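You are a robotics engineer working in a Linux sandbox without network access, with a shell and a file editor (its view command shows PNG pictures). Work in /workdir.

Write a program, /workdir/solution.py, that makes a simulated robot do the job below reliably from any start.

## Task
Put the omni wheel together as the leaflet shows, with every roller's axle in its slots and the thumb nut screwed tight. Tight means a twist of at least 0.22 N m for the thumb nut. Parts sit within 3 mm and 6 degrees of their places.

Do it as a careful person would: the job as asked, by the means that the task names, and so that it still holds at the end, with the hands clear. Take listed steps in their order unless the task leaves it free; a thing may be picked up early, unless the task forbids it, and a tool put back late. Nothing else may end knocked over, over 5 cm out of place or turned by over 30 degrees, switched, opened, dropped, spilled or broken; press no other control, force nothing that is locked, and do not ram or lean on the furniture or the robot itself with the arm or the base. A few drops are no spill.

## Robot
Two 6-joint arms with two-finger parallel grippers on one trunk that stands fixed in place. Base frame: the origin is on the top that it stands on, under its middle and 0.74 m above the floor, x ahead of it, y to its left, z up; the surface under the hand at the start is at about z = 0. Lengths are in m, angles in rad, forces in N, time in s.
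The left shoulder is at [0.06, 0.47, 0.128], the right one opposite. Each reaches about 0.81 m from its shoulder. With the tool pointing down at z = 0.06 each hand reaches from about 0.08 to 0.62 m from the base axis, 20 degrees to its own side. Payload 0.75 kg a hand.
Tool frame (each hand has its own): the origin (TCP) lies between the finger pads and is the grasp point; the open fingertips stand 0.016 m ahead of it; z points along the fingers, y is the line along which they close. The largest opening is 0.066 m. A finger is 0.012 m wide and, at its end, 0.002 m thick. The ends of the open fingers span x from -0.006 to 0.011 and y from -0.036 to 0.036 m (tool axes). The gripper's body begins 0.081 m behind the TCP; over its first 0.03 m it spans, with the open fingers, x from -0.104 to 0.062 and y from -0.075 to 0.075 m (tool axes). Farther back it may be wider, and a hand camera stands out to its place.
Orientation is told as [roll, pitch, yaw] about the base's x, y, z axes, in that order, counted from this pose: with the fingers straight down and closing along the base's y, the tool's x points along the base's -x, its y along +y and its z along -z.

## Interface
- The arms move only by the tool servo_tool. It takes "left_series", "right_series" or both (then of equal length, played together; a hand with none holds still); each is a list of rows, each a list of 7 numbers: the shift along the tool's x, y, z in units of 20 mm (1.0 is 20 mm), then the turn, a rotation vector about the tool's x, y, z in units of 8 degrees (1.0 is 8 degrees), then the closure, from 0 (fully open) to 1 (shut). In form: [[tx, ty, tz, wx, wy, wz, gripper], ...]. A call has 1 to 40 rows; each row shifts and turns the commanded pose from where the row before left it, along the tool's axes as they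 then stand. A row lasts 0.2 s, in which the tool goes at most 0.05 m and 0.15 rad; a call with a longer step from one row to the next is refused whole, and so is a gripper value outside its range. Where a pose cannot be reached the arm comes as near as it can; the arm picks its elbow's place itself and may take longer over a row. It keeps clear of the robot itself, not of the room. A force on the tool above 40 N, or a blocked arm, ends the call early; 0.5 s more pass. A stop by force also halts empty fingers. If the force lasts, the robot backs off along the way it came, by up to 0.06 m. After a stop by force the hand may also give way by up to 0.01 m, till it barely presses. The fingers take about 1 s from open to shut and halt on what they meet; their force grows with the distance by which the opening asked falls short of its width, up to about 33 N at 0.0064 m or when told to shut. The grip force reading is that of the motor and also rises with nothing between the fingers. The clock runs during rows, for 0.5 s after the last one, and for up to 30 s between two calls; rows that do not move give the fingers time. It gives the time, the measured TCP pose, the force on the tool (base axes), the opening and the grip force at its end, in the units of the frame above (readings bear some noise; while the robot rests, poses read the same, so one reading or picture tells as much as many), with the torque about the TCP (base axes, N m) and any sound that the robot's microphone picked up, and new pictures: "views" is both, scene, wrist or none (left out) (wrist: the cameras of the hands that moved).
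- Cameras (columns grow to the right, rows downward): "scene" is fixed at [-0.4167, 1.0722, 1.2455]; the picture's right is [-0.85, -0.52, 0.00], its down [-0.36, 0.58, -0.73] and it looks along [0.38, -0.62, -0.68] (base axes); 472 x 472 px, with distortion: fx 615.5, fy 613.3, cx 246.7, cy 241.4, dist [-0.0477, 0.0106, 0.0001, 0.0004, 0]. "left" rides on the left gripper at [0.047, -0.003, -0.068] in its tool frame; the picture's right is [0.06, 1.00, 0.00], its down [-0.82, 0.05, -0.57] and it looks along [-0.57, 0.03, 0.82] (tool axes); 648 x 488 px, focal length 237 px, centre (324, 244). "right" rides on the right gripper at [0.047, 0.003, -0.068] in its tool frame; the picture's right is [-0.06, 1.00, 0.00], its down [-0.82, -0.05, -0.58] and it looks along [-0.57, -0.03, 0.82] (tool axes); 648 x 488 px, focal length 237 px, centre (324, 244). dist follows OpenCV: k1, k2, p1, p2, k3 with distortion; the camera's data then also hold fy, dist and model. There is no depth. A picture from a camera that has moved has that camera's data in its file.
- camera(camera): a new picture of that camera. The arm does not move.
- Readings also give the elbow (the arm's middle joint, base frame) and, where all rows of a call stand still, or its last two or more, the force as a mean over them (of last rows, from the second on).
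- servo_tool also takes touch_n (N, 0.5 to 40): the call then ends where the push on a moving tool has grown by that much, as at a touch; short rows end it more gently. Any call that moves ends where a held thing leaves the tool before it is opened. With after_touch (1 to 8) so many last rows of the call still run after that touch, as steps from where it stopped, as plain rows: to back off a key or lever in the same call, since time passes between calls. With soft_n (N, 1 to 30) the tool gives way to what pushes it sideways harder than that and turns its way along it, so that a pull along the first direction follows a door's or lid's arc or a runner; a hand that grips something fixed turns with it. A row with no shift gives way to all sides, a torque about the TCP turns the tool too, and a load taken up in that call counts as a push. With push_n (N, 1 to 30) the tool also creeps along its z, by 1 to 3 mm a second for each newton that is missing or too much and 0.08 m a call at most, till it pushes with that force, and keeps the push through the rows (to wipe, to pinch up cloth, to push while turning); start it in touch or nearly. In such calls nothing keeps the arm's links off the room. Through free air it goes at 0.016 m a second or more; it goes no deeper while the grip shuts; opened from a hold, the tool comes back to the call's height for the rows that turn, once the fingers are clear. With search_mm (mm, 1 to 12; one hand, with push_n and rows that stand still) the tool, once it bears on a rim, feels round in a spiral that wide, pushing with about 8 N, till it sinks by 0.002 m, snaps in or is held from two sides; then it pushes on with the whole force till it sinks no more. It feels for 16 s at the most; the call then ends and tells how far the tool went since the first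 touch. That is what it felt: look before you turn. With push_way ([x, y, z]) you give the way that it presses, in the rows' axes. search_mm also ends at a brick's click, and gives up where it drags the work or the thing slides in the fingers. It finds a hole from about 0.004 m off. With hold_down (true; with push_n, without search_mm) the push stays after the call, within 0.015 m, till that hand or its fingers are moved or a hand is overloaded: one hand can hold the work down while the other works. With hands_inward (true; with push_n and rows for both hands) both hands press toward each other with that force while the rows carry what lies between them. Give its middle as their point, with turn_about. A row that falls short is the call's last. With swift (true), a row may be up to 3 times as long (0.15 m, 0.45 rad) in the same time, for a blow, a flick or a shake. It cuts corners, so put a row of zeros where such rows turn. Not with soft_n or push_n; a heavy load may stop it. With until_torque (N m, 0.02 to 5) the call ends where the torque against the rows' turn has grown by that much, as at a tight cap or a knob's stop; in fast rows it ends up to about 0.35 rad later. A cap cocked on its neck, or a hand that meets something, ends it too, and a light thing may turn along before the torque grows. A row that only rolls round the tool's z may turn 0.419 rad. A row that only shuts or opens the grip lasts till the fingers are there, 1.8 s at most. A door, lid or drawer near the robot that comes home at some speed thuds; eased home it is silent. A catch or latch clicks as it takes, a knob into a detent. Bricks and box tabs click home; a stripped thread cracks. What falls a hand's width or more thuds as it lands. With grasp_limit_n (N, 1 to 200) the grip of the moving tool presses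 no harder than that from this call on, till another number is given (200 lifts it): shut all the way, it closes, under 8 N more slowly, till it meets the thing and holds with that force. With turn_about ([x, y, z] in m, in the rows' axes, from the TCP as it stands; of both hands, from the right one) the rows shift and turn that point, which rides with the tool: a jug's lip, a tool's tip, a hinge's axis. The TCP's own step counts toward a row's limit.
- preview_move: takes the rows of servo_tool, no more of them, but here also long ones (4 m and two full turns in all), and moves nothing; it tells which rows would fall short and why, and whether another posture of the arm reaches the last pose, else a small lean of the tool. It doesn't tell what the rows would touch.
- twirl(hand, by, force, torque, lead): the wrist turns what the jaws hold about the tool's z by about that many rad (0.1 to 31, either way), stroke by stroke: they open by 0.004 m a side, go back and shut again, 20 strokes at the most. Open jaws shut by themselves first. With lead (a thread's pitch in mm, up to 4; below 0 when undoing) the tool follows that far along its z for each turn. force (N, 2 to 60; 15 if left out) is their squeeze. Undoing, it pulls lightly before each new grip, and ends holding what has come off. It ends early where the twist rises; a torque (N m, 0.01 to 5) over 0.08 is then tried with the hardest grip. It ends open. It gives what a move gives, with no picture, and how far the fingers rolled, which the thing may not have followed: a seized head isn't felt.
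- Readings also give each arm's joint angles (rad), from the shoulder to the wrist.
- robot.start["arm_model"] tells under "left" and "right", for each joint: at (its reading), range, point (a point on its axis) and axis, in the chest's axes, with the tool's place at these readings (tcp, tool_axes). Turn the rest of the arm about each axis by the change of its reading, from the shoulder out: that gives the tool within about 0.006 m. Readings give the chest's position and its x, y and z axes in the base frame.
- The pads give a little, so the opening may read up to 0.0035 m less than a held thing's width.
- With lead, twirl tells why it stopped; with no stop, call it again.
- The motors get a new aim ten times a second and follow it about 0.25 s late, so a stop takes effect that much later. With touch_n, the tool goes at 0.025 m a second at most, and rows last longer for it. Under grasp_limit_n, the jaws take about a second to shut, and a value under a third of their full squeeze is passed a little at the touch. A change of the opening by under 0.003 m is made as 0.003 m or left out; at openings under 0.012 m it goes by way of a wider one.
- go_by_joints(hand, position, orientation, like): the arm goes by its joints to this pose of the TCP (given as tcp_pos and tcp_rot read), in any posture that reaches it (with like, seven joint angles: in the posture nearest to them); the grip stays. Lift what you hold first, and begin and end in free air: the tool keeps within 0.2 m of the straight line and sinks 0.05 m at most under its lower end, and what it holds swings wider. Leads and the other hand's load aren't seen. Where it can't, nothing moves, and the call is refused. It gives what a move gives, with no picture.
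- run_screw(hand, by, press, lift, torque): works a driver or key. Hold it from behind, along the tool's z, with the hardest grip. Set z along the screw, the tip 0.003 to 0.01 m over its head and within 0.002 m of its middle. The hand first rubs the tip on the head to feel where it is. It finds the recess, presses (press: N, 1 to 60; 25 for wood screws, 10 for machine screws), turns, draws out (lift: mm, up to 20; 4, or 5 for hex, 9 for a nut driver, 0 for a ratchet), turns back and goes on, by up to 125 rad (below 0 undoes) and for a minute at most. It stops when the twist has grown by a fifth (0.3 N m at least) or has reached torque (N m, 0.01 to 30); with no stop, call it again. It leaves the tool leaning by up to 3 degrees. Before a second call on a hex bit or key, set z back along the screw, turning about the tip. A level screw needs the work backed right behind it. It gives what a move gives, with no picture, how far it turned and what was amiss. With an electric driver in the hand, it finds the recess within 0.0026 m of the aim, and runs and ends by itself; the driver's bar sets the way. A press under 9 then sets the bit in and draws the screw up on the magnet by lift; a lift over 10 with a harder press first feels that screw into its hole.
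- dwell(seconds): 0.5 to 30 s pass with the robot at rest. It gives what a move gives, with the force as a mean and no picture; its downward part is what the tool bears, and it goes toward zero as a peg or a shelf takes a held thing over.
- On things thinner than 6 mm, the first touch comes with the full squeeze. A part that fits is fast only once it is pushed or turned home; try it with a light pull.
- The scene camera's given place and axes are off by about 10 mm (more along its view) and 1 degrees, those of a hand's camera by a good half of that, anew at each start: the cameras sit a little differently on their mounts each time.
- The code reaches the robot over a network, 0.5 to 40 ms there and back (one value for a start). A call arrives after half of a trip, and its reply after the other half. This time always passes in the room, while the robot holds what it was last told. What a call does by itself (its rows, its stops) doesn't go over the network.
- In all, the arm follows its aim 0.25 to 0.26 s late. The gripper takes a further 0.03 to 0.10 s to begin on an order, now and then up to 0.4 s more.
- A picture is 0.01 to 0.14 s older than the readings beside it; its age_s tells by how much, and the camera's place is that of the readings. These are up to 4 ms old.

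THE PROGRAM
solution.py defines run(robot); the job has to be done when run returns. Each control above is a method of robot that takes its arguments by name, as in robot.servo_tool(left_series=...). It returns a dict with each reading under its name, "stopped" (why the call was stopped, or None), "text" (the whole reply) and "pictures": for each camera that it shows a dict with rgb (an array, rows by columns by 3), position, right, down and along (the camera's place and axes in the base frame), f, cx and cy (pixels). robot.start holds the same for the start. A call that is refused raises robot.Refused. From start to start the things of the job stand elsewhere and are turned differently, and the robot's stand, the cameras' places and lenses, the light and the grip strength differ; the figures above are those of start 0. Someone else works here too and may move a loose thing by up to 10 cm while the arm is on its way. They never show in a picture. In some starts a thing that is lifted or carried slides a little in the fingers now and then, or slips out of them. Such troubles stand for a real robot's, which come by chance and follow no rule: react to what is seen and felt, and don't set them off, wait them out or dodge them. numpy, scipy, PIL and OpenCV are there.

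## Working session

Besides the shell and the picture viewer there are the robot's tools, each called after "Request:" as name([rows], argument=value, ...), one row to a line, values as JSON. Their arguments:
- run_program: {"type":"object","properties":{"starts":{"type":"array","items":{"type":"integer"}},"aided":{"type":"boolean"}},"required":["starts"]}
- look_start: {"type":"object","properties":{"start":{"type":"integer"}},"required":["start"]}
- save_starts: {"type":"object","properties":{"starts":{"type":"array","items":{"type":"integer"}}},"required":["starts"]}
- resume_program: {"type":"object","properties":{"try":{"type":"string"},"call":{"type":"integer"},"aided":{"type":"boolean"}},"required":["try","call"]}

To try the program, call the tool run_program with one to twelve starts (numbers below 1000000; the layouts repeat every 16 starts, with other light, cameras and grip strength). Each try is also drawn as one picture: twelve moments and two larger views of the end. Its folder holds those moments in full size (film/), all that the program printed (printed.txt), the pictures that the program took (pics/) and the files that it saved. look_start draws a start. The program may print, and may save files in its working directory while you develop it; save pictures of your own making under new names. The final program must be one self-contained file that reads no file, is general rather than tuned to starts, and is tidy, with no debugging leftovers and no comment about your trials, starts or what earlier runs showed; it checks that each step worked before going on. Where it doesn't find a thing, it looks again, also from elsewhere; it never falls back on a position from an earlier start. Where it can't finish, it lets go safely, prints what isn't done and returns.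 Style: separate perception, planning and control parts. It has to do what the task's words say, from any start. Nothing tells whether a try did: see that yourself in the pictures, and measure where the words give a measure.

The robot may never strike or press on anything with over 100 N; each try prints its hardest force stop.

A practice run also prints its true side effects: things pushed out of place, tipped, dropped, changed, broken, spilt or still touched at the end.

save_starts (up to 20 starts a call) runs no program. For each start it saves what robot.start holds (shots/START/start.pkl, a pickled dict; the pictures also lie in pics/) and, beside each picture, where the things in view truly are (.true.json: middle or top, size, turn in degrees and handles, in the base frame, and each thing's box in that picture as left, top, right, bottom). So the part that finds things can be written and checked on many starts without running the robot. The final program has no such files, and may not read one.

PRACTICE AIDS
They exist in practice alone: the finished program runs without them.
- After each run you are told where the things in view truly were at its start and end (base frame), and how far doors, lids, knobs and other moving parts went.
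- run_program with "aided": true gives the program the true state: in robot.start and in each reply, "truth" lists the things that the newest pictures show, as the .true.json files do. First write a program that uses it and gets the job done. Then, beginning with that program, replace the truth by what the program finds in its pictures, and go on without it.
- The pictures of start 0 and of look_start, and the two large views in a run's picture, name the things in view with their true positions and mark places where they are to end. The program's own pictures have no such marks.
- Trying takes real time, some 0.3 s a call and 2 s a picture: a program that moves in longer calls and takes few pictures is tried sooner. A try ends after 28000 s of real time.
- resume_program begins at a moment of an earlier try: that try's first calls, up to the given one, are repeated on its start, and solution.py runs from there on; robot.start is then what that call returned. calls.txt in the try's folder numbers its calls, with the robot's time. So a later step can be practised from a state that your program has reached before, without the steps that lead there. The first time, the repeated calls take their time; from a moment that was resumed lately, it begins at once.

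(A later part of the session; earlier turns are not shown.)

```bash
cd /workdir; cat src/c_perception.py
```

```text
# ======================================================================================
# Perception: one picture at a time
# ======================================================================================

WORK_AREA = (-80.0, 660.0, -600.0, 600.0)       # x from, x to, y from, y to
MAP_CELL = 3.0


def sample(image, pixels):
    """Interpolated values of an image at pixel positions of any shape."""
    flat = pixels.reshape(-1, 2).astype(np.float32)
    grid = np.resize(flat, (-(-len(flat) // 1024), 1024, 2))
    values = cv2.remap(image, grid, None, cv2.INTER_LINEAR, borderMode=cv2.BORDER_CONSTANT)
    return values.reshape(-1, *image.shape[2:])[:len(flat)].reshape(pixels.shape[:-1] + image.shape[2:])


@dataclass
class Fit:
    pose: np.ndarray            # of the part in the camera's axes
    certainty: np.ndarray       # inverse covariance of its twist
    support: float              # share of its visible edge points that lie on an edge of the picture
    count: int                  # how many do


class View:
    """A picture of a hand's camera, with the arm's state when it was taken."""

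    def __init__(self, picture, joints, opening, eye, blocked=()):
        self.rgb, self.focal = picture["rgb"], picture["f"]
        self.centre = np.array([picture["cx"], picture["cy"]]) - 0.5
        self.joints, self.opening, self.eye = joints, opening, eye
        self.blocked = blocked      # further convex blocks, in the tool's axes, that are in the way

    @property
    def pose(self):
        return self.eye.pose(self.joints)

    def project(self, points):
        return points[..., :2] / np.maximum(points[..., 2:], 3.0) * self.focal + self.centre

    def pixels_of(self, points):
        """Where points of the base frame show."""
        return self.project(carry(inverse(self.pose), points))

    def point_at(self, pixel, height):
        """Where a pixel's ray meets a level plane."""
        pose = self.pose
        ray = pose[:3, :3] @ np.r_[(pixel - self.centre) / self.focal, 1]
        return pose[:3, 3] + ray * (height - pose[2, 3]) / min(ray[2], -1e-3)

    @cached_property
    def clear(self):
        """1 where the hand does not block the sight."""
        mask = np.ones(self.rgb.shape[:2], np.uint8)
        fingers = [block for part in FINGER_BLOCKS for block in on_both_fingers(part, self.opening)]
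        for block in (*fingers, *self.blocked):
            corners = self.project(carry(inverse(self.eye.mount), block))
            cv2.fillConvexPoly(mask, cv2.convexHull(np.round(corners).astype(np.int32)), 0)
        return cv2.erode(mask, np.ones((7, 7)), borderValue=0).astype(np.float32)

    @cached_property
    def image(self):
        """The picture, smoothed a little and brought to a common brightness."""
        level = np.percentile(self.rgb[:190:4, ::4, 1], 60)
        return cv2.GaussianBlur(self.rgb.astype(np.float32), (0, 0), 0.6) * np.float32(130 / max(level, 30))

    @cached_property
    def tint(self):
        """Logarithms of red over green and of blue over green."""
        logs = np.log(cv2.GaussianBlur(self.rgb.astype(np.float32), (0, 0), 1.0) + 4)
        return logs[..., ::2] - logs[..., 1:2]

    def coloured(self, name):
        """1 where the picture has the table's colour, or one that differs from it as a part's does."""
        red, blue = np.moveaxis(self.tint - self.eye.table_tint, -1, 0)
        if name == "table":
            mask = np.hypot(red, blue) < 0.19
        elif name == "orange":
            mask = (red > 0.72) & (blue < -0.3)
        else:
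            mask = (blue > 0.45) & (blue - red > 0.5)
        return mask.astype(np.float32)

    @cached_property
    def orangeness(self):
        red, blue = np.moveaxis(self.tint - self.eye.table_tint, -1, 0)
        return (np.clip((red - 0.55) / 0.35, 0, 1) * np.clip((-blue - 0.1) / 0.3, 0, 1)).astype(np.float32)

    def orange_step(self, pixels, normals):
        """How much more orange the picture is just inside an outline than just outside."""
        return sample(self.orangeness, pixels - 2 * normals) - sample(self.orangeness, pixels + 2 * normals)

    @cached_property
    def grain(self):
        """Edge direction of every pixel, as a vector of twice its angle; weak edges are short."""
        gx, gy = (cv2.Sobel(self.image, -1, *order) / 8 for order in ((1, 0), (0, 1)))
        xx, yy, xy = (gx * gx).sum(2), (gy * gy).sum(2), (gx * gy).sum(2)
        return cv2.GaussianBlur(np.dstack([xx - yy, 2 * xy]) / (xx + yy + 80)[..., None], (0, 0), 1.3)

    def normals(self, pose, points, directions):
        """Pixels of edge points, the edges' outward normals, and the pixels that a millimetre of edge takes."""
        pixels = self.project(carry(pose, points))
        along = self.project(carry(pose, points + directions)) - pixels
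        normals = unit(along)[..., ::-1] * [-1, 1]
        inward = ((pixels - self.project(pose[:3, 3])) * normals).sum(1) < 0
        return pixels, np.where(inward[:, None], -normals, normals), np.linalg.norm(along, axis=-1)

    def visible(self, shape, pose, cover=(), masked=True):
        """Which of a part's contour points show. The cover lists other shapes with their poses."""
        eye = inverse(pose)[:3, 3]
        points, directions = shape.contour(eye)
        pixels, _, length = self.normals(pose, points, directions)
        seen = (pixels > 4).all(1) & (pixels < np.array(self.rgb.shape[1::-1]) - 5).all(1)
        seen &= length * carry(pose, points)[:, 2] / self.focal > 0.2
        if masked:
            seen &= sample(self.clear, pixels) > 0.5
        for other, where, grow in [(shape, pose, -0.3)] + [(*item, 1.0) for item in cover]:
            if seen.any():
                local = inverse(where)
                seen[seen] = ~other.hides(carry(local @ pose, points[seen]), local[:3, 3], grow)
        return seen

    def nearest_edges(self, pixels, normals, reach, orange):
        """Offset along each normal to the likeliest edge, or outline of something orange, and its strength."""
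        offsets = np.arange(-1, 1.001, 1 / (2 * np.ceil(2.2 * reach + 1))) * np.ceil(2.2 * reach + 1)
        line = pixels[:, None] + normals[:, None] * offsets[:, None]
        beside = normals[:, None, ::-1] * [-1, 1]
        profile = sum(sample(self.image, line + k * beside) for k in (-1, 0, 1)) / 3
        slope = np.linalg.norm(profile[:, 2:] - profile[:, :-2], axis=2)
        before, here, after = slope[:, :-2], slope[:, 1:-1], slope[:, 2:]
        peak = (here > before) & (here >= after)
        place = offsets[2:-2] + peak * 0.25 * (before - after) / np.minimum(before - 2 * here + after, -1e-6)
        if orange:
            here = np.minimum(here, 40) * np.clip(2 * self.orange_step(line[:, 2:-2], normals[:, None]) - 0.4, 0, 1)
        best = np.arange(len(pixels)), (here * peak * np.exp(-0.5 * (place / reach) ** 2)).argmax(1)
        return place[best], (here * peak)[best]

    def fit(self, shape, start, spread, cover=(), masked=True, reaches=(3, 2, 1.3, 1, 1)):
        """Moves a part's pose until its edges lie on the picture's. The spread bounds it around the start."""
        pose, prior = start, np.diag(1 / np.asarray(spread, float) ** 2)
        for stage, reach in enumerate(reaches):
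            if stage % 2 == 0:
                seen = self.visible(shape, pose, cover, masked)
            if seen.sum() < 12:
                return Fit(pose, np.zeros((6, 6)), 0.0, 0)
            points, directions = (part[seen] for part in shape.contour(inverse(pose)[:3, 3]))
            pixels, normals, _ = self.normals(pose, points, directions)
            offsets, strength = self.nearest_edges(pixels, normals, reach, shape.orange)
            targets = pixels + normals * offsets[:, None]
            trust = (strength > 5) * strength ** 2 / (strength ** 2 + 15 ** 2)
            for _ in range(3):
                placed = carry(pose, points)
                miss = ((targets - self.project(placed)) * normals).sum(1)
                depth = np.maximum(placed[:, 2:], 3.0)
                pull = np.c_[normals, -(normals * placed[:, :2] / depth).sum(1)] * self.focal / depth @ pose[:3, :3]
                rows = np.c_[np.cross(points, pull), pull]
                weight = trust / (1 + (miss / (0.5 * reach)) ** 2) / 0.7 ** 2
                certainty = rows.T @ (rows * weight[:, None])
                pose = pose @ twisted(np.linalg.solve(
                    certainty + prior, rows.T @ (weight * miss) + prior @ twist_between(pose, start)))
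        agree = (strength > 5) & (np.abs(miss) < np.maximum(0.6, (0.45 if shape.orange else 0.25) * self.focal / depth[:, 0]))
        return Fit(pose, certainty, float(agree.mean()), int(agree.sum()))

    def search(self, shape, poses, shifts, cover=()):
        """The pose whose edges agree best with the picture, of the given ones moved by each of the shifts."""
        best, best_score = poses[0], -np.inf
        for pose in poses:
            seen = np.flatnonzero(self.visible(shape, pose, cover))
            if len(seen) < 12:
                continue
            points, directions = (part[seen[::1 + len(seen) // 130]] for part in shape.contour(inverse(pose)[:3, 3]))
            normals, pixels = self.normals(pose, points, directions)[1], self.project(carry(pose, points) + shifts[:, None])
            if shape.orange:
                score = self.orange_step(pixels, normals).sum(1) / (len(points) + 15)
            else:
                nx, ny = normals.T
                score = (sample(self.grain, pixels) * np.c_[nx * nx - ny * ny, 2 * nx * ny]).sum((1, 2)) / (len(points) + 15)
            if score.max() > best_score:
                best, best_score = shift(*shifts[score.argmax()]) @ pose, score.max()
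        return best

    def shifts_around(self, pose, sideways, deep):
        """A grid of shifts across and along the line of sight to a pose, in steps of about two pixels."""
        sight, distance = unit(pose[:3, 3]), np.linalg.norm(pose[:3, 3])
        right = unit(np.cross([0, 1, 0], sight))
        step = max(2.2 * pose[2, 3] / self.focal, sideways / 9)
        across = np.arange(-np.ceil(sideways / step), np.ceil(sideways / step) + 1) * step
        along = np.linspace(-deep, deep, 1 + 2 * int(deep / (0.03 * distance) + 0.5)) * (deep > 0.015 * distance)
        return np.array(list(product(across, across, along))) @ np.array([right, np.cross(sight, right), sight])

    def from_above(self, mask, height):
        """A mask of the picture as a map of the work area on a level plane; rows are y, columns x."""
        x0, x1, y0, y1 = WORK_AREA
        plane = np.array([[MAP_CELL, 0, x0], [0, MAP_CELL, y0], [0, 0, height], [0, 0, 1]])
        lens = np.array([[self.focal, 0, self.centre[0]], [0, self.focal, self.centre[1]], [0, 0, 1]])
        mapping = lens @ (inverse(self.pose) @ plane)[:3]
        size = int((x1 - x0) / MAP_CELL), int((y1 - y0) / MAP_CELL)
        depth = mapping[2, 0] * np.arange(size[0]) + mapping[2, 1] * np.arange(size[1])[:, None] + mapping[2, 2]
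        flags = cv2.INTER_LINEAR | cv2.WARP_INVERSE_MAP
        return cv2.warpPerspective(mask, mapping, size, flags=flags) * (depth > 20).astype(np.float32)

    def outline_mask(self, points):
        """1 within the outline of these points of the base frame."""
        mask = np.zeros(self.rgb.shape[:2], np.float32)
        corners = np.clip(self.pixels_of(points), -2e4, 2e4)
        return cv2.fillConvexPoly(mask, cv2.convexHull(np.round(corners).astype(np.int32)), 1.0)


def find_mount(views):
    """The camera's true pose on its hand, from the open fingers in several pictures."""
    first, told = views[0], views[0].eye.mount
    mean = np.mean([view.rgb for view in views], 0)
    blend = View({"rgb": mean, "f": first.focal, "cx": first.centre[0] + 0.5, "cy": first.centre[1] + 0.5},
                 first.joints, first.opening, first.eye)
    points = np.vstack(on_both_fingers(FINGER_EDGES[:, :3], first.opening))
    directions = np.vstack(on_both_fingers(FINGER_EDGES[:, 3:], 0))
    along = blend.project(carry(inverse(told), points + directions)) - blend.project(carry(inverse(told), points))
    normals = unit(along)[:, ::-1] * [-1, 1] * np.r_[np.ones(36), -np.ones(30), -np.ones(36), np.ones(30)][:, None]
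    grey = np.sqrt(cv2.GaussianBlur(mean.mean(2).astype(np.float32), (0, 0), 0.8) * 255)
    slope = np.dstack([cv2.Sobel(grey, -1, 1, 0), cv2.Sobel(grey, -1, 0, 1)]) / 8
    slope = cv2.GaussianBlur(slope / (np.linalg.norm(slope, axis=2, keepdims=True) + 6), (0, 0), 2.5)
    across = np.arange(-15, 15.1, 1.25)
    shifts = np.array(list(product(across, across, np.arange(-27, 27.1, 1.8))))
    pixels = blend.project(carry(inverse(told), points[::3]).astype(np.float32) + shifts[:, None].astype(np.float32))
    start = shift(*shifts[(sample(slope, pixels) * normals[::3]).sum((1, 2)).argmax()]) @ inverse(told)
    fingers = Shape([np.c_[points, directions]], [prism(polygon(1, 3), 0, 1)])
    found = blend.fit(fingers, start, [0.02] * 3 + [10] * 3, masked=False, reaches=(5, 4, 3, 2, 1.5, 1, 1))
    return inverse(found.pose) if found.support > 0.5 else told


def find_table_tint(views):
    """The commonest tint on the middle of the table."""
    grid = np.array(list(product(np.arange(100, 400, 6.0), np.arange(-350, 350, 6.0), [0])))
    tints = np.vstack([sample(view.tint, pixels)[sample(view.clear, pixels) > 0.5]
                       for view in views for pixels in [view.pixels_of(grid)]])
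    middle = np.median(tints, 0)
    for _ in range(3):
        middle = np.median(tints[np.linalg.norm(tints - middle, axis=1) < 0.2], 0)
    return middle


def match_pattern(wanted, known, patterns, least=0.55):
    """Places on a map where a pattern of +1 (wanted) and -1 (not wanted) fits: (score, x, y, pattern)."""
    signed = (2 * wanted - 1) * known
    scores = []
    for pattern in patterns:
        weight = pattern / np.where(pattern > 0, 2 * (pattern > 0).sum(), 2 * (pattern < 0).sum())
        weight = weight.astype(np.float32)
        seen = cv2.filter2D(known, -1, np.abs(weight), borderType=cv2.BORDER_CONSTANT)
        scores.append(cv2.filter2D(signed, -1, weight, borderType=cv2.BORDER_CONSTANT) / np.maximum(seen, 0.8))
    best = np.max(scores, 0)
    smooth = cv2.GaussianBlur(best, (0, 0), 1.0) + best
    peaks = np.argwhere((best > least) & (smooth == cv2.dilate(smooth, np.ones((15, 15)))))
    return sorted(((float(best[r, c]), WORK_AREA[0] + c * MAP_CELL, WORK_AREA[2] + r * MAP_CELL,
                    int(np.argmax([s[r, c] for s in scores]))) for r, c in peaks), reverse=True)


def polar_grid(radius):
    steps = np.arange(-np.ceil(radius / MAP_CELL), np.ceil(radius / MAP_CELL) + 1) * MAP_CELL
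    x, y = np.meshgrid(steps, steps)
    return np.hypot(x, y), np.arctan2(y, x)


def star_pattern(yaw):
    radius, angle = polar_grid(84)
    from_pocket = np.abs(wrap(angle - yaw, STEP))
    in_pocket = (radius * np.sin(from_pocket) < POCKET_HALF - 6) & (radius > CORE + 10)
    on_head = (radius * np.sin(from_pocket) > POCKET_HALF + 1) & (radius < RIM - 2)
    return (on_head | ((radius < CORE - 2) & (radius > 9))) * 1.0 - (in_pocket & (radius < 76)) - (
        (radius > 76) & (radius < 80))


def disc_pattern(inner, outer, clear_from, clear_to):
    radius = polar_grid(clear_to)[0]
    return ((radius >= inner) & (radius < outer)) * 1.0 - ((radius > clear_from) & (radius < clear_to))


def propose(view, name, base, ignore):
    """Likely poses of a star or of the nut that stands at the given height, best first."""
    if name == "blue":
        wanted = np.maximum(view.coloured("blue"), view.coloured("orange"))
        height, patterns = 20, [disc_pattern(10, 60, 74, 84)]
    elif name == "nut":
        wanted = 1 - np.maximum(view.coloured("table"), view.coloured("orange"))
        height, patterns = 9, [disc_pattern(5, 15, 25, 33)]
    else:
        wanted = 1 - np.max([view.coloured(colour) for colour in ("table", "orange", "blue")], 0)
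        height, patterns = 10, [star_pattern(k * STEP / 6) for k in range(6)]
    known = view.from_above(view.clear * (1 - ignore), base + height)
    peaks = match_pattern(view.from_above(wanted, base + height), known, patterns, 0.45)
    return [shift(x, y, base) @ turn(2, k * STEP / 6) for _, x, y, k in peaks]


def orange_spots(view, ignore):
    """Middles of orange spots that are about as large as a roller and wholly in sight."""
    mask = cv2.morphologyEx((view.coloured("orange") * (1 - ignore)).astype(np.uint8), cv2.MORPH_OPEN, np.ones((3, 3)))
    count, _, stats, middles = cv2.connectedComponentsWithStats(mask)
    camera, spots = view.pose, []
    for k in range(1, count):
        point = view.point_at(middles[k], HOLDER_SEAT)
        sight = camera[:3, :3].T @ (point - camera[:3, 3])
        area = stats[k, cv2.CC_STAT_AREA] * sight[2] ** 3 / np.linalg.norm(sight) / view.focal ** 2
        inside = WORK_AREA[0] < point[0] < WORK_AREA[1] and WORK_AREA[2] < point[1] < WORK_AREA[3]
        if inside and 400 < area < 1500 and sample(view.clear, middles[k]) > 0.5:
            spots.append(middles[k])
    return spots


def orange_share(view, roller, cover=()):
    """How much of the open sight to a roller, given in the camera's axes, is orange."""
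    points = carry(roller, [(x, y, z) for x, y in polygon(7, 4) for z in (-12, -6, 0, 6, 12)])
    towards = points - unit(points) * BARREL
    seen = sample(view.clear, view.project(points)) > 0.5
    for shape, pose in cover:
        seen &= ~shape.hides(carry(inverse(pose), towards), inverse(pose)[:3, 3], 0.0)
    return float(sample(view.coloured("orange"), view.project(points[seen])).mean()) if seen.sum() > 3 else 0.0


def find_leaflet(views):
    """The leaflet's pose: the table must end along its foot and go on beside it."""
    lean = LEAFLET_DEPTH / 2 / LEAFLET_HEIGHT
    across = np.linspace(-1, 1, 12) * (LEAFLET_HALF - 12)
    board = [(lean * z, y, z) for y in across for z in (8, 30, 90)]
    table = [(x, y, 0) for y in across for x in (-12, -28)]
    table += [(x, side * (LEAFLET_HALF + gap), 0) for side in (-1, 1) for gap in (10, 28) for x in (-5, 0, 5)]
    points, sign = np.array(board + table), np.r_[-np.ones(len(board)) * 0.7, np.ones(len(table))]
    maps = [(2 * view.coloured("table") - 1) * view.clear for view in views]
    best, size = np.array([480.0, 0.0, 0.0]), np.array([160.0, 240.0, 36 * DEG])
    for _ in range(4):
        trials = best + size * np.array(list(product(*(np.linspace(-1, 1, n) for n in (17, 13, 13)))))
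        poses = turn(2, trials[:, 2])
        poses[:, :2, 3] = trials[:, :2]
        placed = carry(poses, points)
        score = sum(sample(signed, view.pixels_of(placed)) @ sign for view, signed in zip(views, maps))
        best, size = trials[score.argmax()], size / 2.5
    return shift(*best[:2]) @ turn(2, best[2])
```

```bash
cd /workdir; cat src/d_world.py
```

```text
# ======================================================================================
# Perception: what all the pictures add up to
# ======================================================================================

STARS = ("hub", "blue", "black")
MAST = ((0, 0, 50, 75), (-5, 0, 32, 900))                    # the robot's own, as pillars
FLAT = np.array([0.06, 0.06, 0.1, 10.0, 10.0, 10.0])        # spread of a star's fit around a rough guess


class Eye:
    """A hand's camera, and the errors between the joint angles read and the hand's true pose."""

    SPREAD = np.r_[np.array([1.2, 1.2, 1.2, 2.5, 2.5, 2.5]) * DEG,      # joint offsets
                   np.array([0.05, 0.1, 0.4]) * DEG,                    # give of three joints for each N m
                   np.array([0.25, 0.25, 0.25]) * DEG, 1.5, 0.7, 1.5]   # seat of the fingers on the wrist

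    def __init__(self, arm, picture):
        self.shoulder = arm.shoulder
        axes = Rotation.from_matrix(np.c_[picture["right"], picture["down"], picture["along"]]).as_matrix()
        self.mount = inverse(tool_pose(arm.shoulder, arm.joints)) @ pose_of(axes, 1000 * picture["position"])
        self.errors = np.zeros(len(self.SPREAD))
        self.table_tint = np.zeros(2, np.float32)

    def offsets(self, joints, errors):
        return errors[:6] + gravity_load(joints) * np.array([0, errors[6], errors[7], 0, errors[8], 0])

    def tool(self, joints, errors=None):
        """The fingers' true pose at these readings."""
        errors = self.errors if errors is None else errors
        return tool_pose(self.shoulder, joints + self.offsets(joints, errors)) @ twisted(errors[9:])

    def pose(self, joints, errors=None):
        return self.tool(joints, errors) @ self.mount

    def joints(self, tool):
        """The readings at which the fingers truly have this pose."""
        true = joints_for(self.shoulder, tool @ inverse(twisted(self.errors[9:])))
        return true - self.offsets(true - self.errors[:6], self.errors)


class Calibration:
    """A Kalman filter over both arms' errors and the places of the stars, which stand level."""

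    FLOOR = np.array([0.06 * DEG] * 3 + [0.2] * 3) ** 2
    UNKNOWN = np.array([60.0, 60.0, 0.5]) ** 2

    def __init__(self, eyes):
        self.eyes, self.size = eyes, len(Eye.SPREAD)
        self.places = np.zeros((len(STARS), 3))
        self.covariance = np.diag(np.r_[np.tile(Eye.SPREAD ** 2, len(eyes)), np.tile(self.UNKNOWN, len(STARS))])

    def place_rows(self, name):
        return len(self.eyes) * self.size + 3 * STARS.index(name) + np.arange(3)

    def loosen(self, name, variance):
        rows = self.place_rows(name)
        self.covariance[rows, rows] += variance

    def restart(self, name, pose):
        self.places[STARS.index(name)] = *pose[:2, 3], heading(pose[:, 0])
        self.loosen(name, self.UNKNOWN)

    def pose(self, name, base):
        x, y, yaw = self.places[STARS.index(name)]
        return shift(x, y, base) @ turn(2, yaw)

    def update(self, view, name, base, found):
        """Takes in a star's fit. Returns False, changing nothing, if it disagrees with what is known."""
        used = np.r_[self.eyes.index(view.eye) * self.size + np.arange(self.size), self.place_rows(name)]
        before = np.r_[np.concatenate([eye.errors for eye in self.eyes]), self.places.ravel()]

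        def miss(values):
            star = shift(*values[-3:-1], base) @ turn(2, values[-1])
            return twist_between(found.pose, inverse(view.eye.pose(view.joints, values[:-3])) @ star)

        noise = np.linalg.inv(found.certainty + np.diag(1 / (10 * FLAT) ** 2)) + np.diag(self.FLOOR)
        state = before
        for _ in range(2):
            here = miss(state[used])
            rows = np.zeros((6, len(before)))
            rows[:, used] = np.array([miss(state[used] + 1e-5 * step) - here for step in np.eye(len(used))]).T / 1e-5
            surprise = rows @ (state - before) - here
            inverse_spread = np.linalg.inv(rows @ self.covariance @ rows.T + noise)
            gain = self.covariance @ rows.T @ inverse_spread
            state = before + gain @ surprise
        if surprise @ inverse_spread @ surprise > 30:
            return False
        self.covariance = self.covariance - gain @ rows @ self.covariance
        self.covariance = (self.covariance + self.covariance.T) / 2
        for k, eye in enumerate(self.eyes):
            eye.errors = state[k * self.size:(k + 1) * self.size]
        self.places = state[len(self.eyes) * self.size:].reshape(-1, 3)
        return True


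@dataclass
class Load:
    """A part in a hand, with its pose in the tool's axes."""
    name: str
    pose: np.ndarray
    setbacks: int = 0


class World:
    """What is known of the table: the leaflet, the loose parts and the wheel as it grows."""

    def __init__(self, eyes):
        self.calibration = Calibration(eyes)
        self.leaflet = None
        self.nut = None
        self.rollers = []                   # sites of the loose ones
        self.holder_seats = []
        self.placed = set()                 # stars whose place is known
        self.stack = ["hub"]                # what is on the wheel, from the bottom
        self.filled = {"hub": set(), "blue": set()}
        self.doubted = set()                # filled pockets of the top star that want a close look
        self.tight = False

    # ---- the wheel

    @property
    def top(self):
        return [name for name in self.stack if name in STARS][-1]

    def base(self, name):
        return ON_HUB[name][2, 3] if name in self.stack else 0.0

    def pose(self, name):
        return self.nut if name == "nut" else self.calibration.pose(name, self.base(name))

    def knows(self, name):
        """Whether such a part is known to lie somewhere."""
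        return {"nut": self.nut is not None, "roller": bool(self.rollers)}.get(name, name in self.placed)

    def hub_under(self, top_pose):
        return top_pose @ inverse(ON_HUB[self.top])

    @property
    def wheel(self):
        """The hub's pose, if it is known."""
        return self.hub_under(self.pose(self.top)) if self.top in self.placed else None

    def wheel_parts(self, hub, but=None):
        """Shapes and poses of what is on a hub."""
        parts = [(SHAPES[name], hub @ ON_HUB[name]) for name in self.stack if name != but]
        return parts + [(SHAPES["roller"], hub @ ON_HUB[name] @ seat(name, pocket) @ LYING)
                        for name, pockets in self.filled.items() for pocket in pockets if (name, pocket) != but]

    def due(self):
        """The part that goes on next, or None."""
        if len(self.filled.get(self.top, range(5))) < 5:
            return "roller"
        return next((name for name in ON_HUB if name not in self.stack), None)

    def left_to_do(self):
        rollers = 10 - sum(map(len, self.filled.values())) + len(self.doubted)
        steps = [f"seat {rollers} roller(s)"] * (rollers > 0)
        steps += [f"mount the {name} plate" for name in STARS if name not in self.stack]
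        return steps + ["put on the nut"] * ("nut" not in self.stack) + ["tighten the nut"] * (not self.tight)

    def touched(self, name):
        self.calibration.loosen(name, np.array([3.0, 3.0, 4 * DEG]) ** 2)

    def add_plate(self, name):
        pose = self.wheel @ ON_HUB[name]
        self.placed.discard(self.top)
        self.stack.append(name)
        self.calibration.restart(name, pose)
        self.placed.add(name)

    def take(self, name, pose):
        """Notes that a part has left the table."""
        if name == "roller":
            del self.rollers[np.argmin([apart(site, pose) for site in self.rollers])]
        elif name == "nut":
            self.nut = None
        else:
            self.placed.discard(self.top if name == "hub" else name)

    def lay(self, name, pose):
        """Notes that a part has been put on the table."""
        if name == "roller":
            self.rollers.append(site_of(pose))
        elif name == "nut":
            self.nut = pose
        else:
            name, pose = (self.top, pose @ ON_HUB[self.top]) if name == "hub" else (name, pose)
            self.calibration.restart(name, pose)
            self.placed.add(name)

    def pillars(self, wheel, holders=True):
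        """Upright cylinders (x, y, radius, height) round everything but the leaflet, with the wheel as given."""
        rows = [*MAST] + [(*site[:2, 3], 25, site[2, 3] + BARREL) for site in self.rollers]
        rows += [(*place, 38, 24) for place in self.holder_seats if holders]
        rows += [(*self.pose(name)[:2, 3], RIM + 2, HEIGHT[name]) for name in self.placed - {self.top}]
        if self.nut is not None:
            rows.append((*self.nut[:2, 3], NUT_RADIUS, self.nut[2, 3] + NUT_TOP))
        if wheel is not None:
            rows += [(*wheel[:2, 3], RIM + 2, 30 if self.top == "hub" else 60), (*wheel[:2, 3], POST_RADIUS, STUD_TOP)]
        return np.array(rows, float)

    # ---- parts that are about where they should be

    def sight_star(self, view, name, load=None, stray=8.0):
        """A star's pose as this picture shows it, or None."""
        shape, guess = SHAPES[name], inverse(view.pose) @ self.pose(name)
        in_hand = [(SHAPES[load.name], inverse(view.eye.mount) @ load.pose)] if load else []

        def cover(pose):
            return in_hand + (self.wheel_parts(self.hub_under(pose), but=name) if name in self.stack else [])

        swing = 35 if name == self.top and "nut" in self.stack else 10
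        turned = guess @ turn(2, np.arange(-swing, swing + 1, 5) * DEG)
        start = view.search(shape, turned, view.shifts_around(guess, stray, stray), cover(guess))
        found = view.fit(shape, start, FLAT, cover(start))
        note("star", name, found)
        if found.support < 0.66 or found.count < 70:
            return None
        if not self.calibration.update(view, name, self.base(name), found):
            self.calibration.loosen(name, np.array([10.0, 10.0, 10 * DEG]) ** 2)
            note("moved", name)
            if not self.calibration.update(view, name, self.base(name), found):
                note("rejected", name)
                return None
        return view.pose @ found.pose

    def sight_roller(self, view, site, cover=(), stray=12.0, swings=(0, -8, 8, -16, 16)):
        """The site of a roller near the given one as this picture shows it, or None."""
        camera = inverse(view.pose)
        cover = [(shape, camera @ pose) for shape, pose in cover]
        turned = camera @ site @ turn(2, np.array(swings) * DEG) @ LYING
        start = view.search(SHAPES["roller"], turned, view.shifts_around(turned[0], stray, stray), cover)
        found = view.fit(SHAPES["roller"], start, [0.12, 0.12, 0.01, 8, 8, 8], cover)
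        note("roller", "", found)
        if found.support < 0.6 or found.count < 25 or orange_share(view, found.pose, cover) < 0.6:
            return None
        return site_of(view.pose @ found.pose)

    def sight_nut(self, view, pose, stray=12.0):
        turned = inverse(view.pose) @ pose @ turn(2, np.array([0, 10, 20]) * DEG)
        start = view.search(SHAPES["nut"], turned, view.shifts_around(turned[0], stray, stray))
        found = view.fit(SHAPES["nut"], start, [0.03, 0.03, 0.2, 10, 10, 10])
        note("nut", "", found)
        return view.pose @ found.pose if found.support > 0.68 and found.count > 35 else None

    def sight_started_nut(self, view, hub):
        """The pose of the nut on the stud, in the axes of its final place, or None."""
        place = inverse(view.pose) @ hub @ ON_HUB["nut"]
        turned = place @ turn(2, np.arange(0, 30, 6) * DEG)
        start = view.search(SHAPES["nut"], turned, np.outer(np.arange(-1, 14, 0.5), place[:3, 2]))
        found = view.fit(SHAPES["nut"], start, [0.01, 0.01, 0.2, 0.3, 0.3, 3])
        note("started nut", "", found)
        return inverse(place) @ found.pose if found.support > 0.6 and found.count > 30 else None

    def sight_load(self, view, load):
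        """The pose in the tool's axes of a part in the hand, or None."""
        shape, camera = SHAPES[load.name], inverse(view.eye.mount)
        pivot = shift(2, 0, 9)
        swung = camera @ pivot @ turn(1, np.array([0, -5, 5, -11, 11, -18, 18]) * DEG) @ inverse(pivot) @ load.pose
        if load.name in STARS:
            swung = np.concatenate([swung[:3] @ turn(2, angle * DEG) for angle in (0, -5, 5)] + [swung[3:]])
        start = view.search(shape, swung, view.shifts_around(swung[0], 5, 5))
        found = view.fit(shape, start, [0.1, 0.1, 0.01 if load.name == "roller" else 0.1, 5, 5, 5])
        note("load", load.name, found)
        return view.eye.mount @ found.pose if found.support > 0.55 and found.count > 22 else None

    # ---- parts that may be anywhere

    def masked_out(self, view, wheel=False):
        """1 where the picture shows the leaflet or, if asked, the wheel."""
        mask = view.outline_mask(carry(self.leaflet, [
            (x, y, z) for x, z in ((-6, 0), (LEAFLET_DEPTH / 2, LEAFLET_HEIGHT), (LEAFLET_DEPTH, 0))
            for y in (-LEAFLET_HALF - 6, LEAFLET_HALF + 6)]))
        if wheel and self.top in self.placed:
            height = self.base(self.top) + HEIGHT[self.top]
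            mask = np.maximum(mask, view.outline_mask(carry(self.wheel, prism(polygon(RIM + 4, 15), 0, height))))
        return mask

    def locate_star(self, views, name):
        shape, base, best, best_support = SHAPES[name], self.base(name), None, 0.74
        angles = np.arange(8) * STEP / 8 if name == "blue" else np.array([0, -6, 6]) * DEG
        for view in views:
            for guess in propose(view, name, base, self.masked_out(view))[:3]:
                turned = inverse(view.pose) @ guess @ turn(2, angles)
                start = view.search(shape, turned, view.shifts_around(turned[0], 12, 20))
                cover = self.wheel_parts(self.hub_under(start), but=name) if name in self.stack[1:] else []
                found = view.fit(shape, start, FLAT, cover)
                if found.support > best_support and found.count > 150:
                    best, best_support = view.pose @ found.pose, found.support
        self.placed.discard(name)
        if best is not None:
            self.calibration.restart(name, best)
            if sum(self.sight_star(view, name, stray=35.0) is not None for view in views):
                self.placed.add(name)

    def count_rollers(self, views):
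        """Casts doubt on those pockets of the wheel's top that do not look as they should."""
        def share(view, pocket):
            camera = inverse(view.pose)
            cover = [(SHAPES["hub"], camera @ self.wheel)]
            return orange_share(view, camera @ self.pose(self.top) @ seat(self.top, pocket) @ LYING, cover)

        steep = sorted(views, key=lambda view: apart(view.pose, self.wheel))[:4]
        orange = {k for k in range(5) if max(share(view, k) for view in steep) > 0.7}
        self.doubted |= orange ^ self.filled[self.top]
        self.filled[self.top] |= orange

    def locate_slipped_plate(self, views, name):
        """Finds a plate that has slid down the post by itself."""
        below = self.top
        self.stack.append(name)
        self.locate_star(views, name)
        if name in self.placed:
            self.placed.discard(below)
            self.doubted.clear()
        else:
            self.stack.pop()

    def locate_nut(self, views):
        self.nut, nearest = None, np.inf
        for view in views:
            for guess in propose(view, "nut", 0.0, self.masked_out(view, wheel=True))[:3]:
                pose = self.sight_nut(view, guess)
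                if pose is None or any(apart(pose, self.pose(name)) < RIM for name in self.placed):
                    continue
                distance = np.linalg.norm(pose[:3, 3] - view.pose[:3, 3])
                if abs(pose[2, 3]) < 0.05 * distance and distance < nearest:
                    middle = view.point_at(view.pixels_of(carry(pose, [[0, 0, 9]]))[0], 9)
                    self.nut, nearest = shift(*middle[:2]) @ turn(2, heading(pose[:, 0])), distance

    def locate_rollers(self, views):
        spots = [(view, view.point_at(pixel, HOLDER_SEAT))
                 for view in views for pixel in orange_spots(view, self.masked_out(view, wheel=True))]
        self.rollers = []
        for view, point in sorted(spots, key=lambda spot: np.linalg.norm(spot[1] - spot[0].pose[:3, 3])):
            if all(apart(shift(*point), site) > 24 for site in self.rollers):
                site = self.sight_roller(view, shift(*point), stray=4.0, swings=np.arange(0, 180, 15))
                if site is not None:
                    middle = view.point_at(view.pixels_of(site[None, :3, 3])[0], HOLDER_SEAT)
                    self.rollers.append(shift(*middle) @ turn(2, heading(site[:, 0])))
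        self.holder_seats += [site[:2, 3] for site in self.rollers
                              if all(np.linalg.norm(site[:2, 3] - place) > 20 for place in self.holder_seats)]

    def survey(self, views, in_hand=()):
        """Finds all that is loose or on top of the wheel. Returns the names of what it misses."""
        if self.leaflet is None:
            self.leaflet = find_leaflet(views)
        for name in STARS:
            if (name == self.top or name not in self.stack) and name not in in_hand:
                self.locate_star(views, name)
        if self.due() in STARS and self.due() not in (*self.placed, *in_hand):
            self.locate_slipped_plate(views, self.due())
        self.leaflet = find_leaflet(views)
        if self.top in self.placed and self.top in self.filled:
            self.count_rollers(views)
        self.locate_rollers(views)
        if "nut" not in in_hand:
            self.locate_nut(views)
        if self.nut is not None and "nut" in self.stack:
            self.stack.remove("nut")
        wanted = [self.top] + [name for name in ON_HUB if name not in self.stack]
        wanted += ["roller"] * (10 - sum(map(len, self.filled.values())))
        for name in (*self.placed, *in_hand, *["nut"] * (self.nut is not None), *["roller"] * len(self.rollers)):
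            if name in wanted:
                wanted.remove(name)
        return wanted
```

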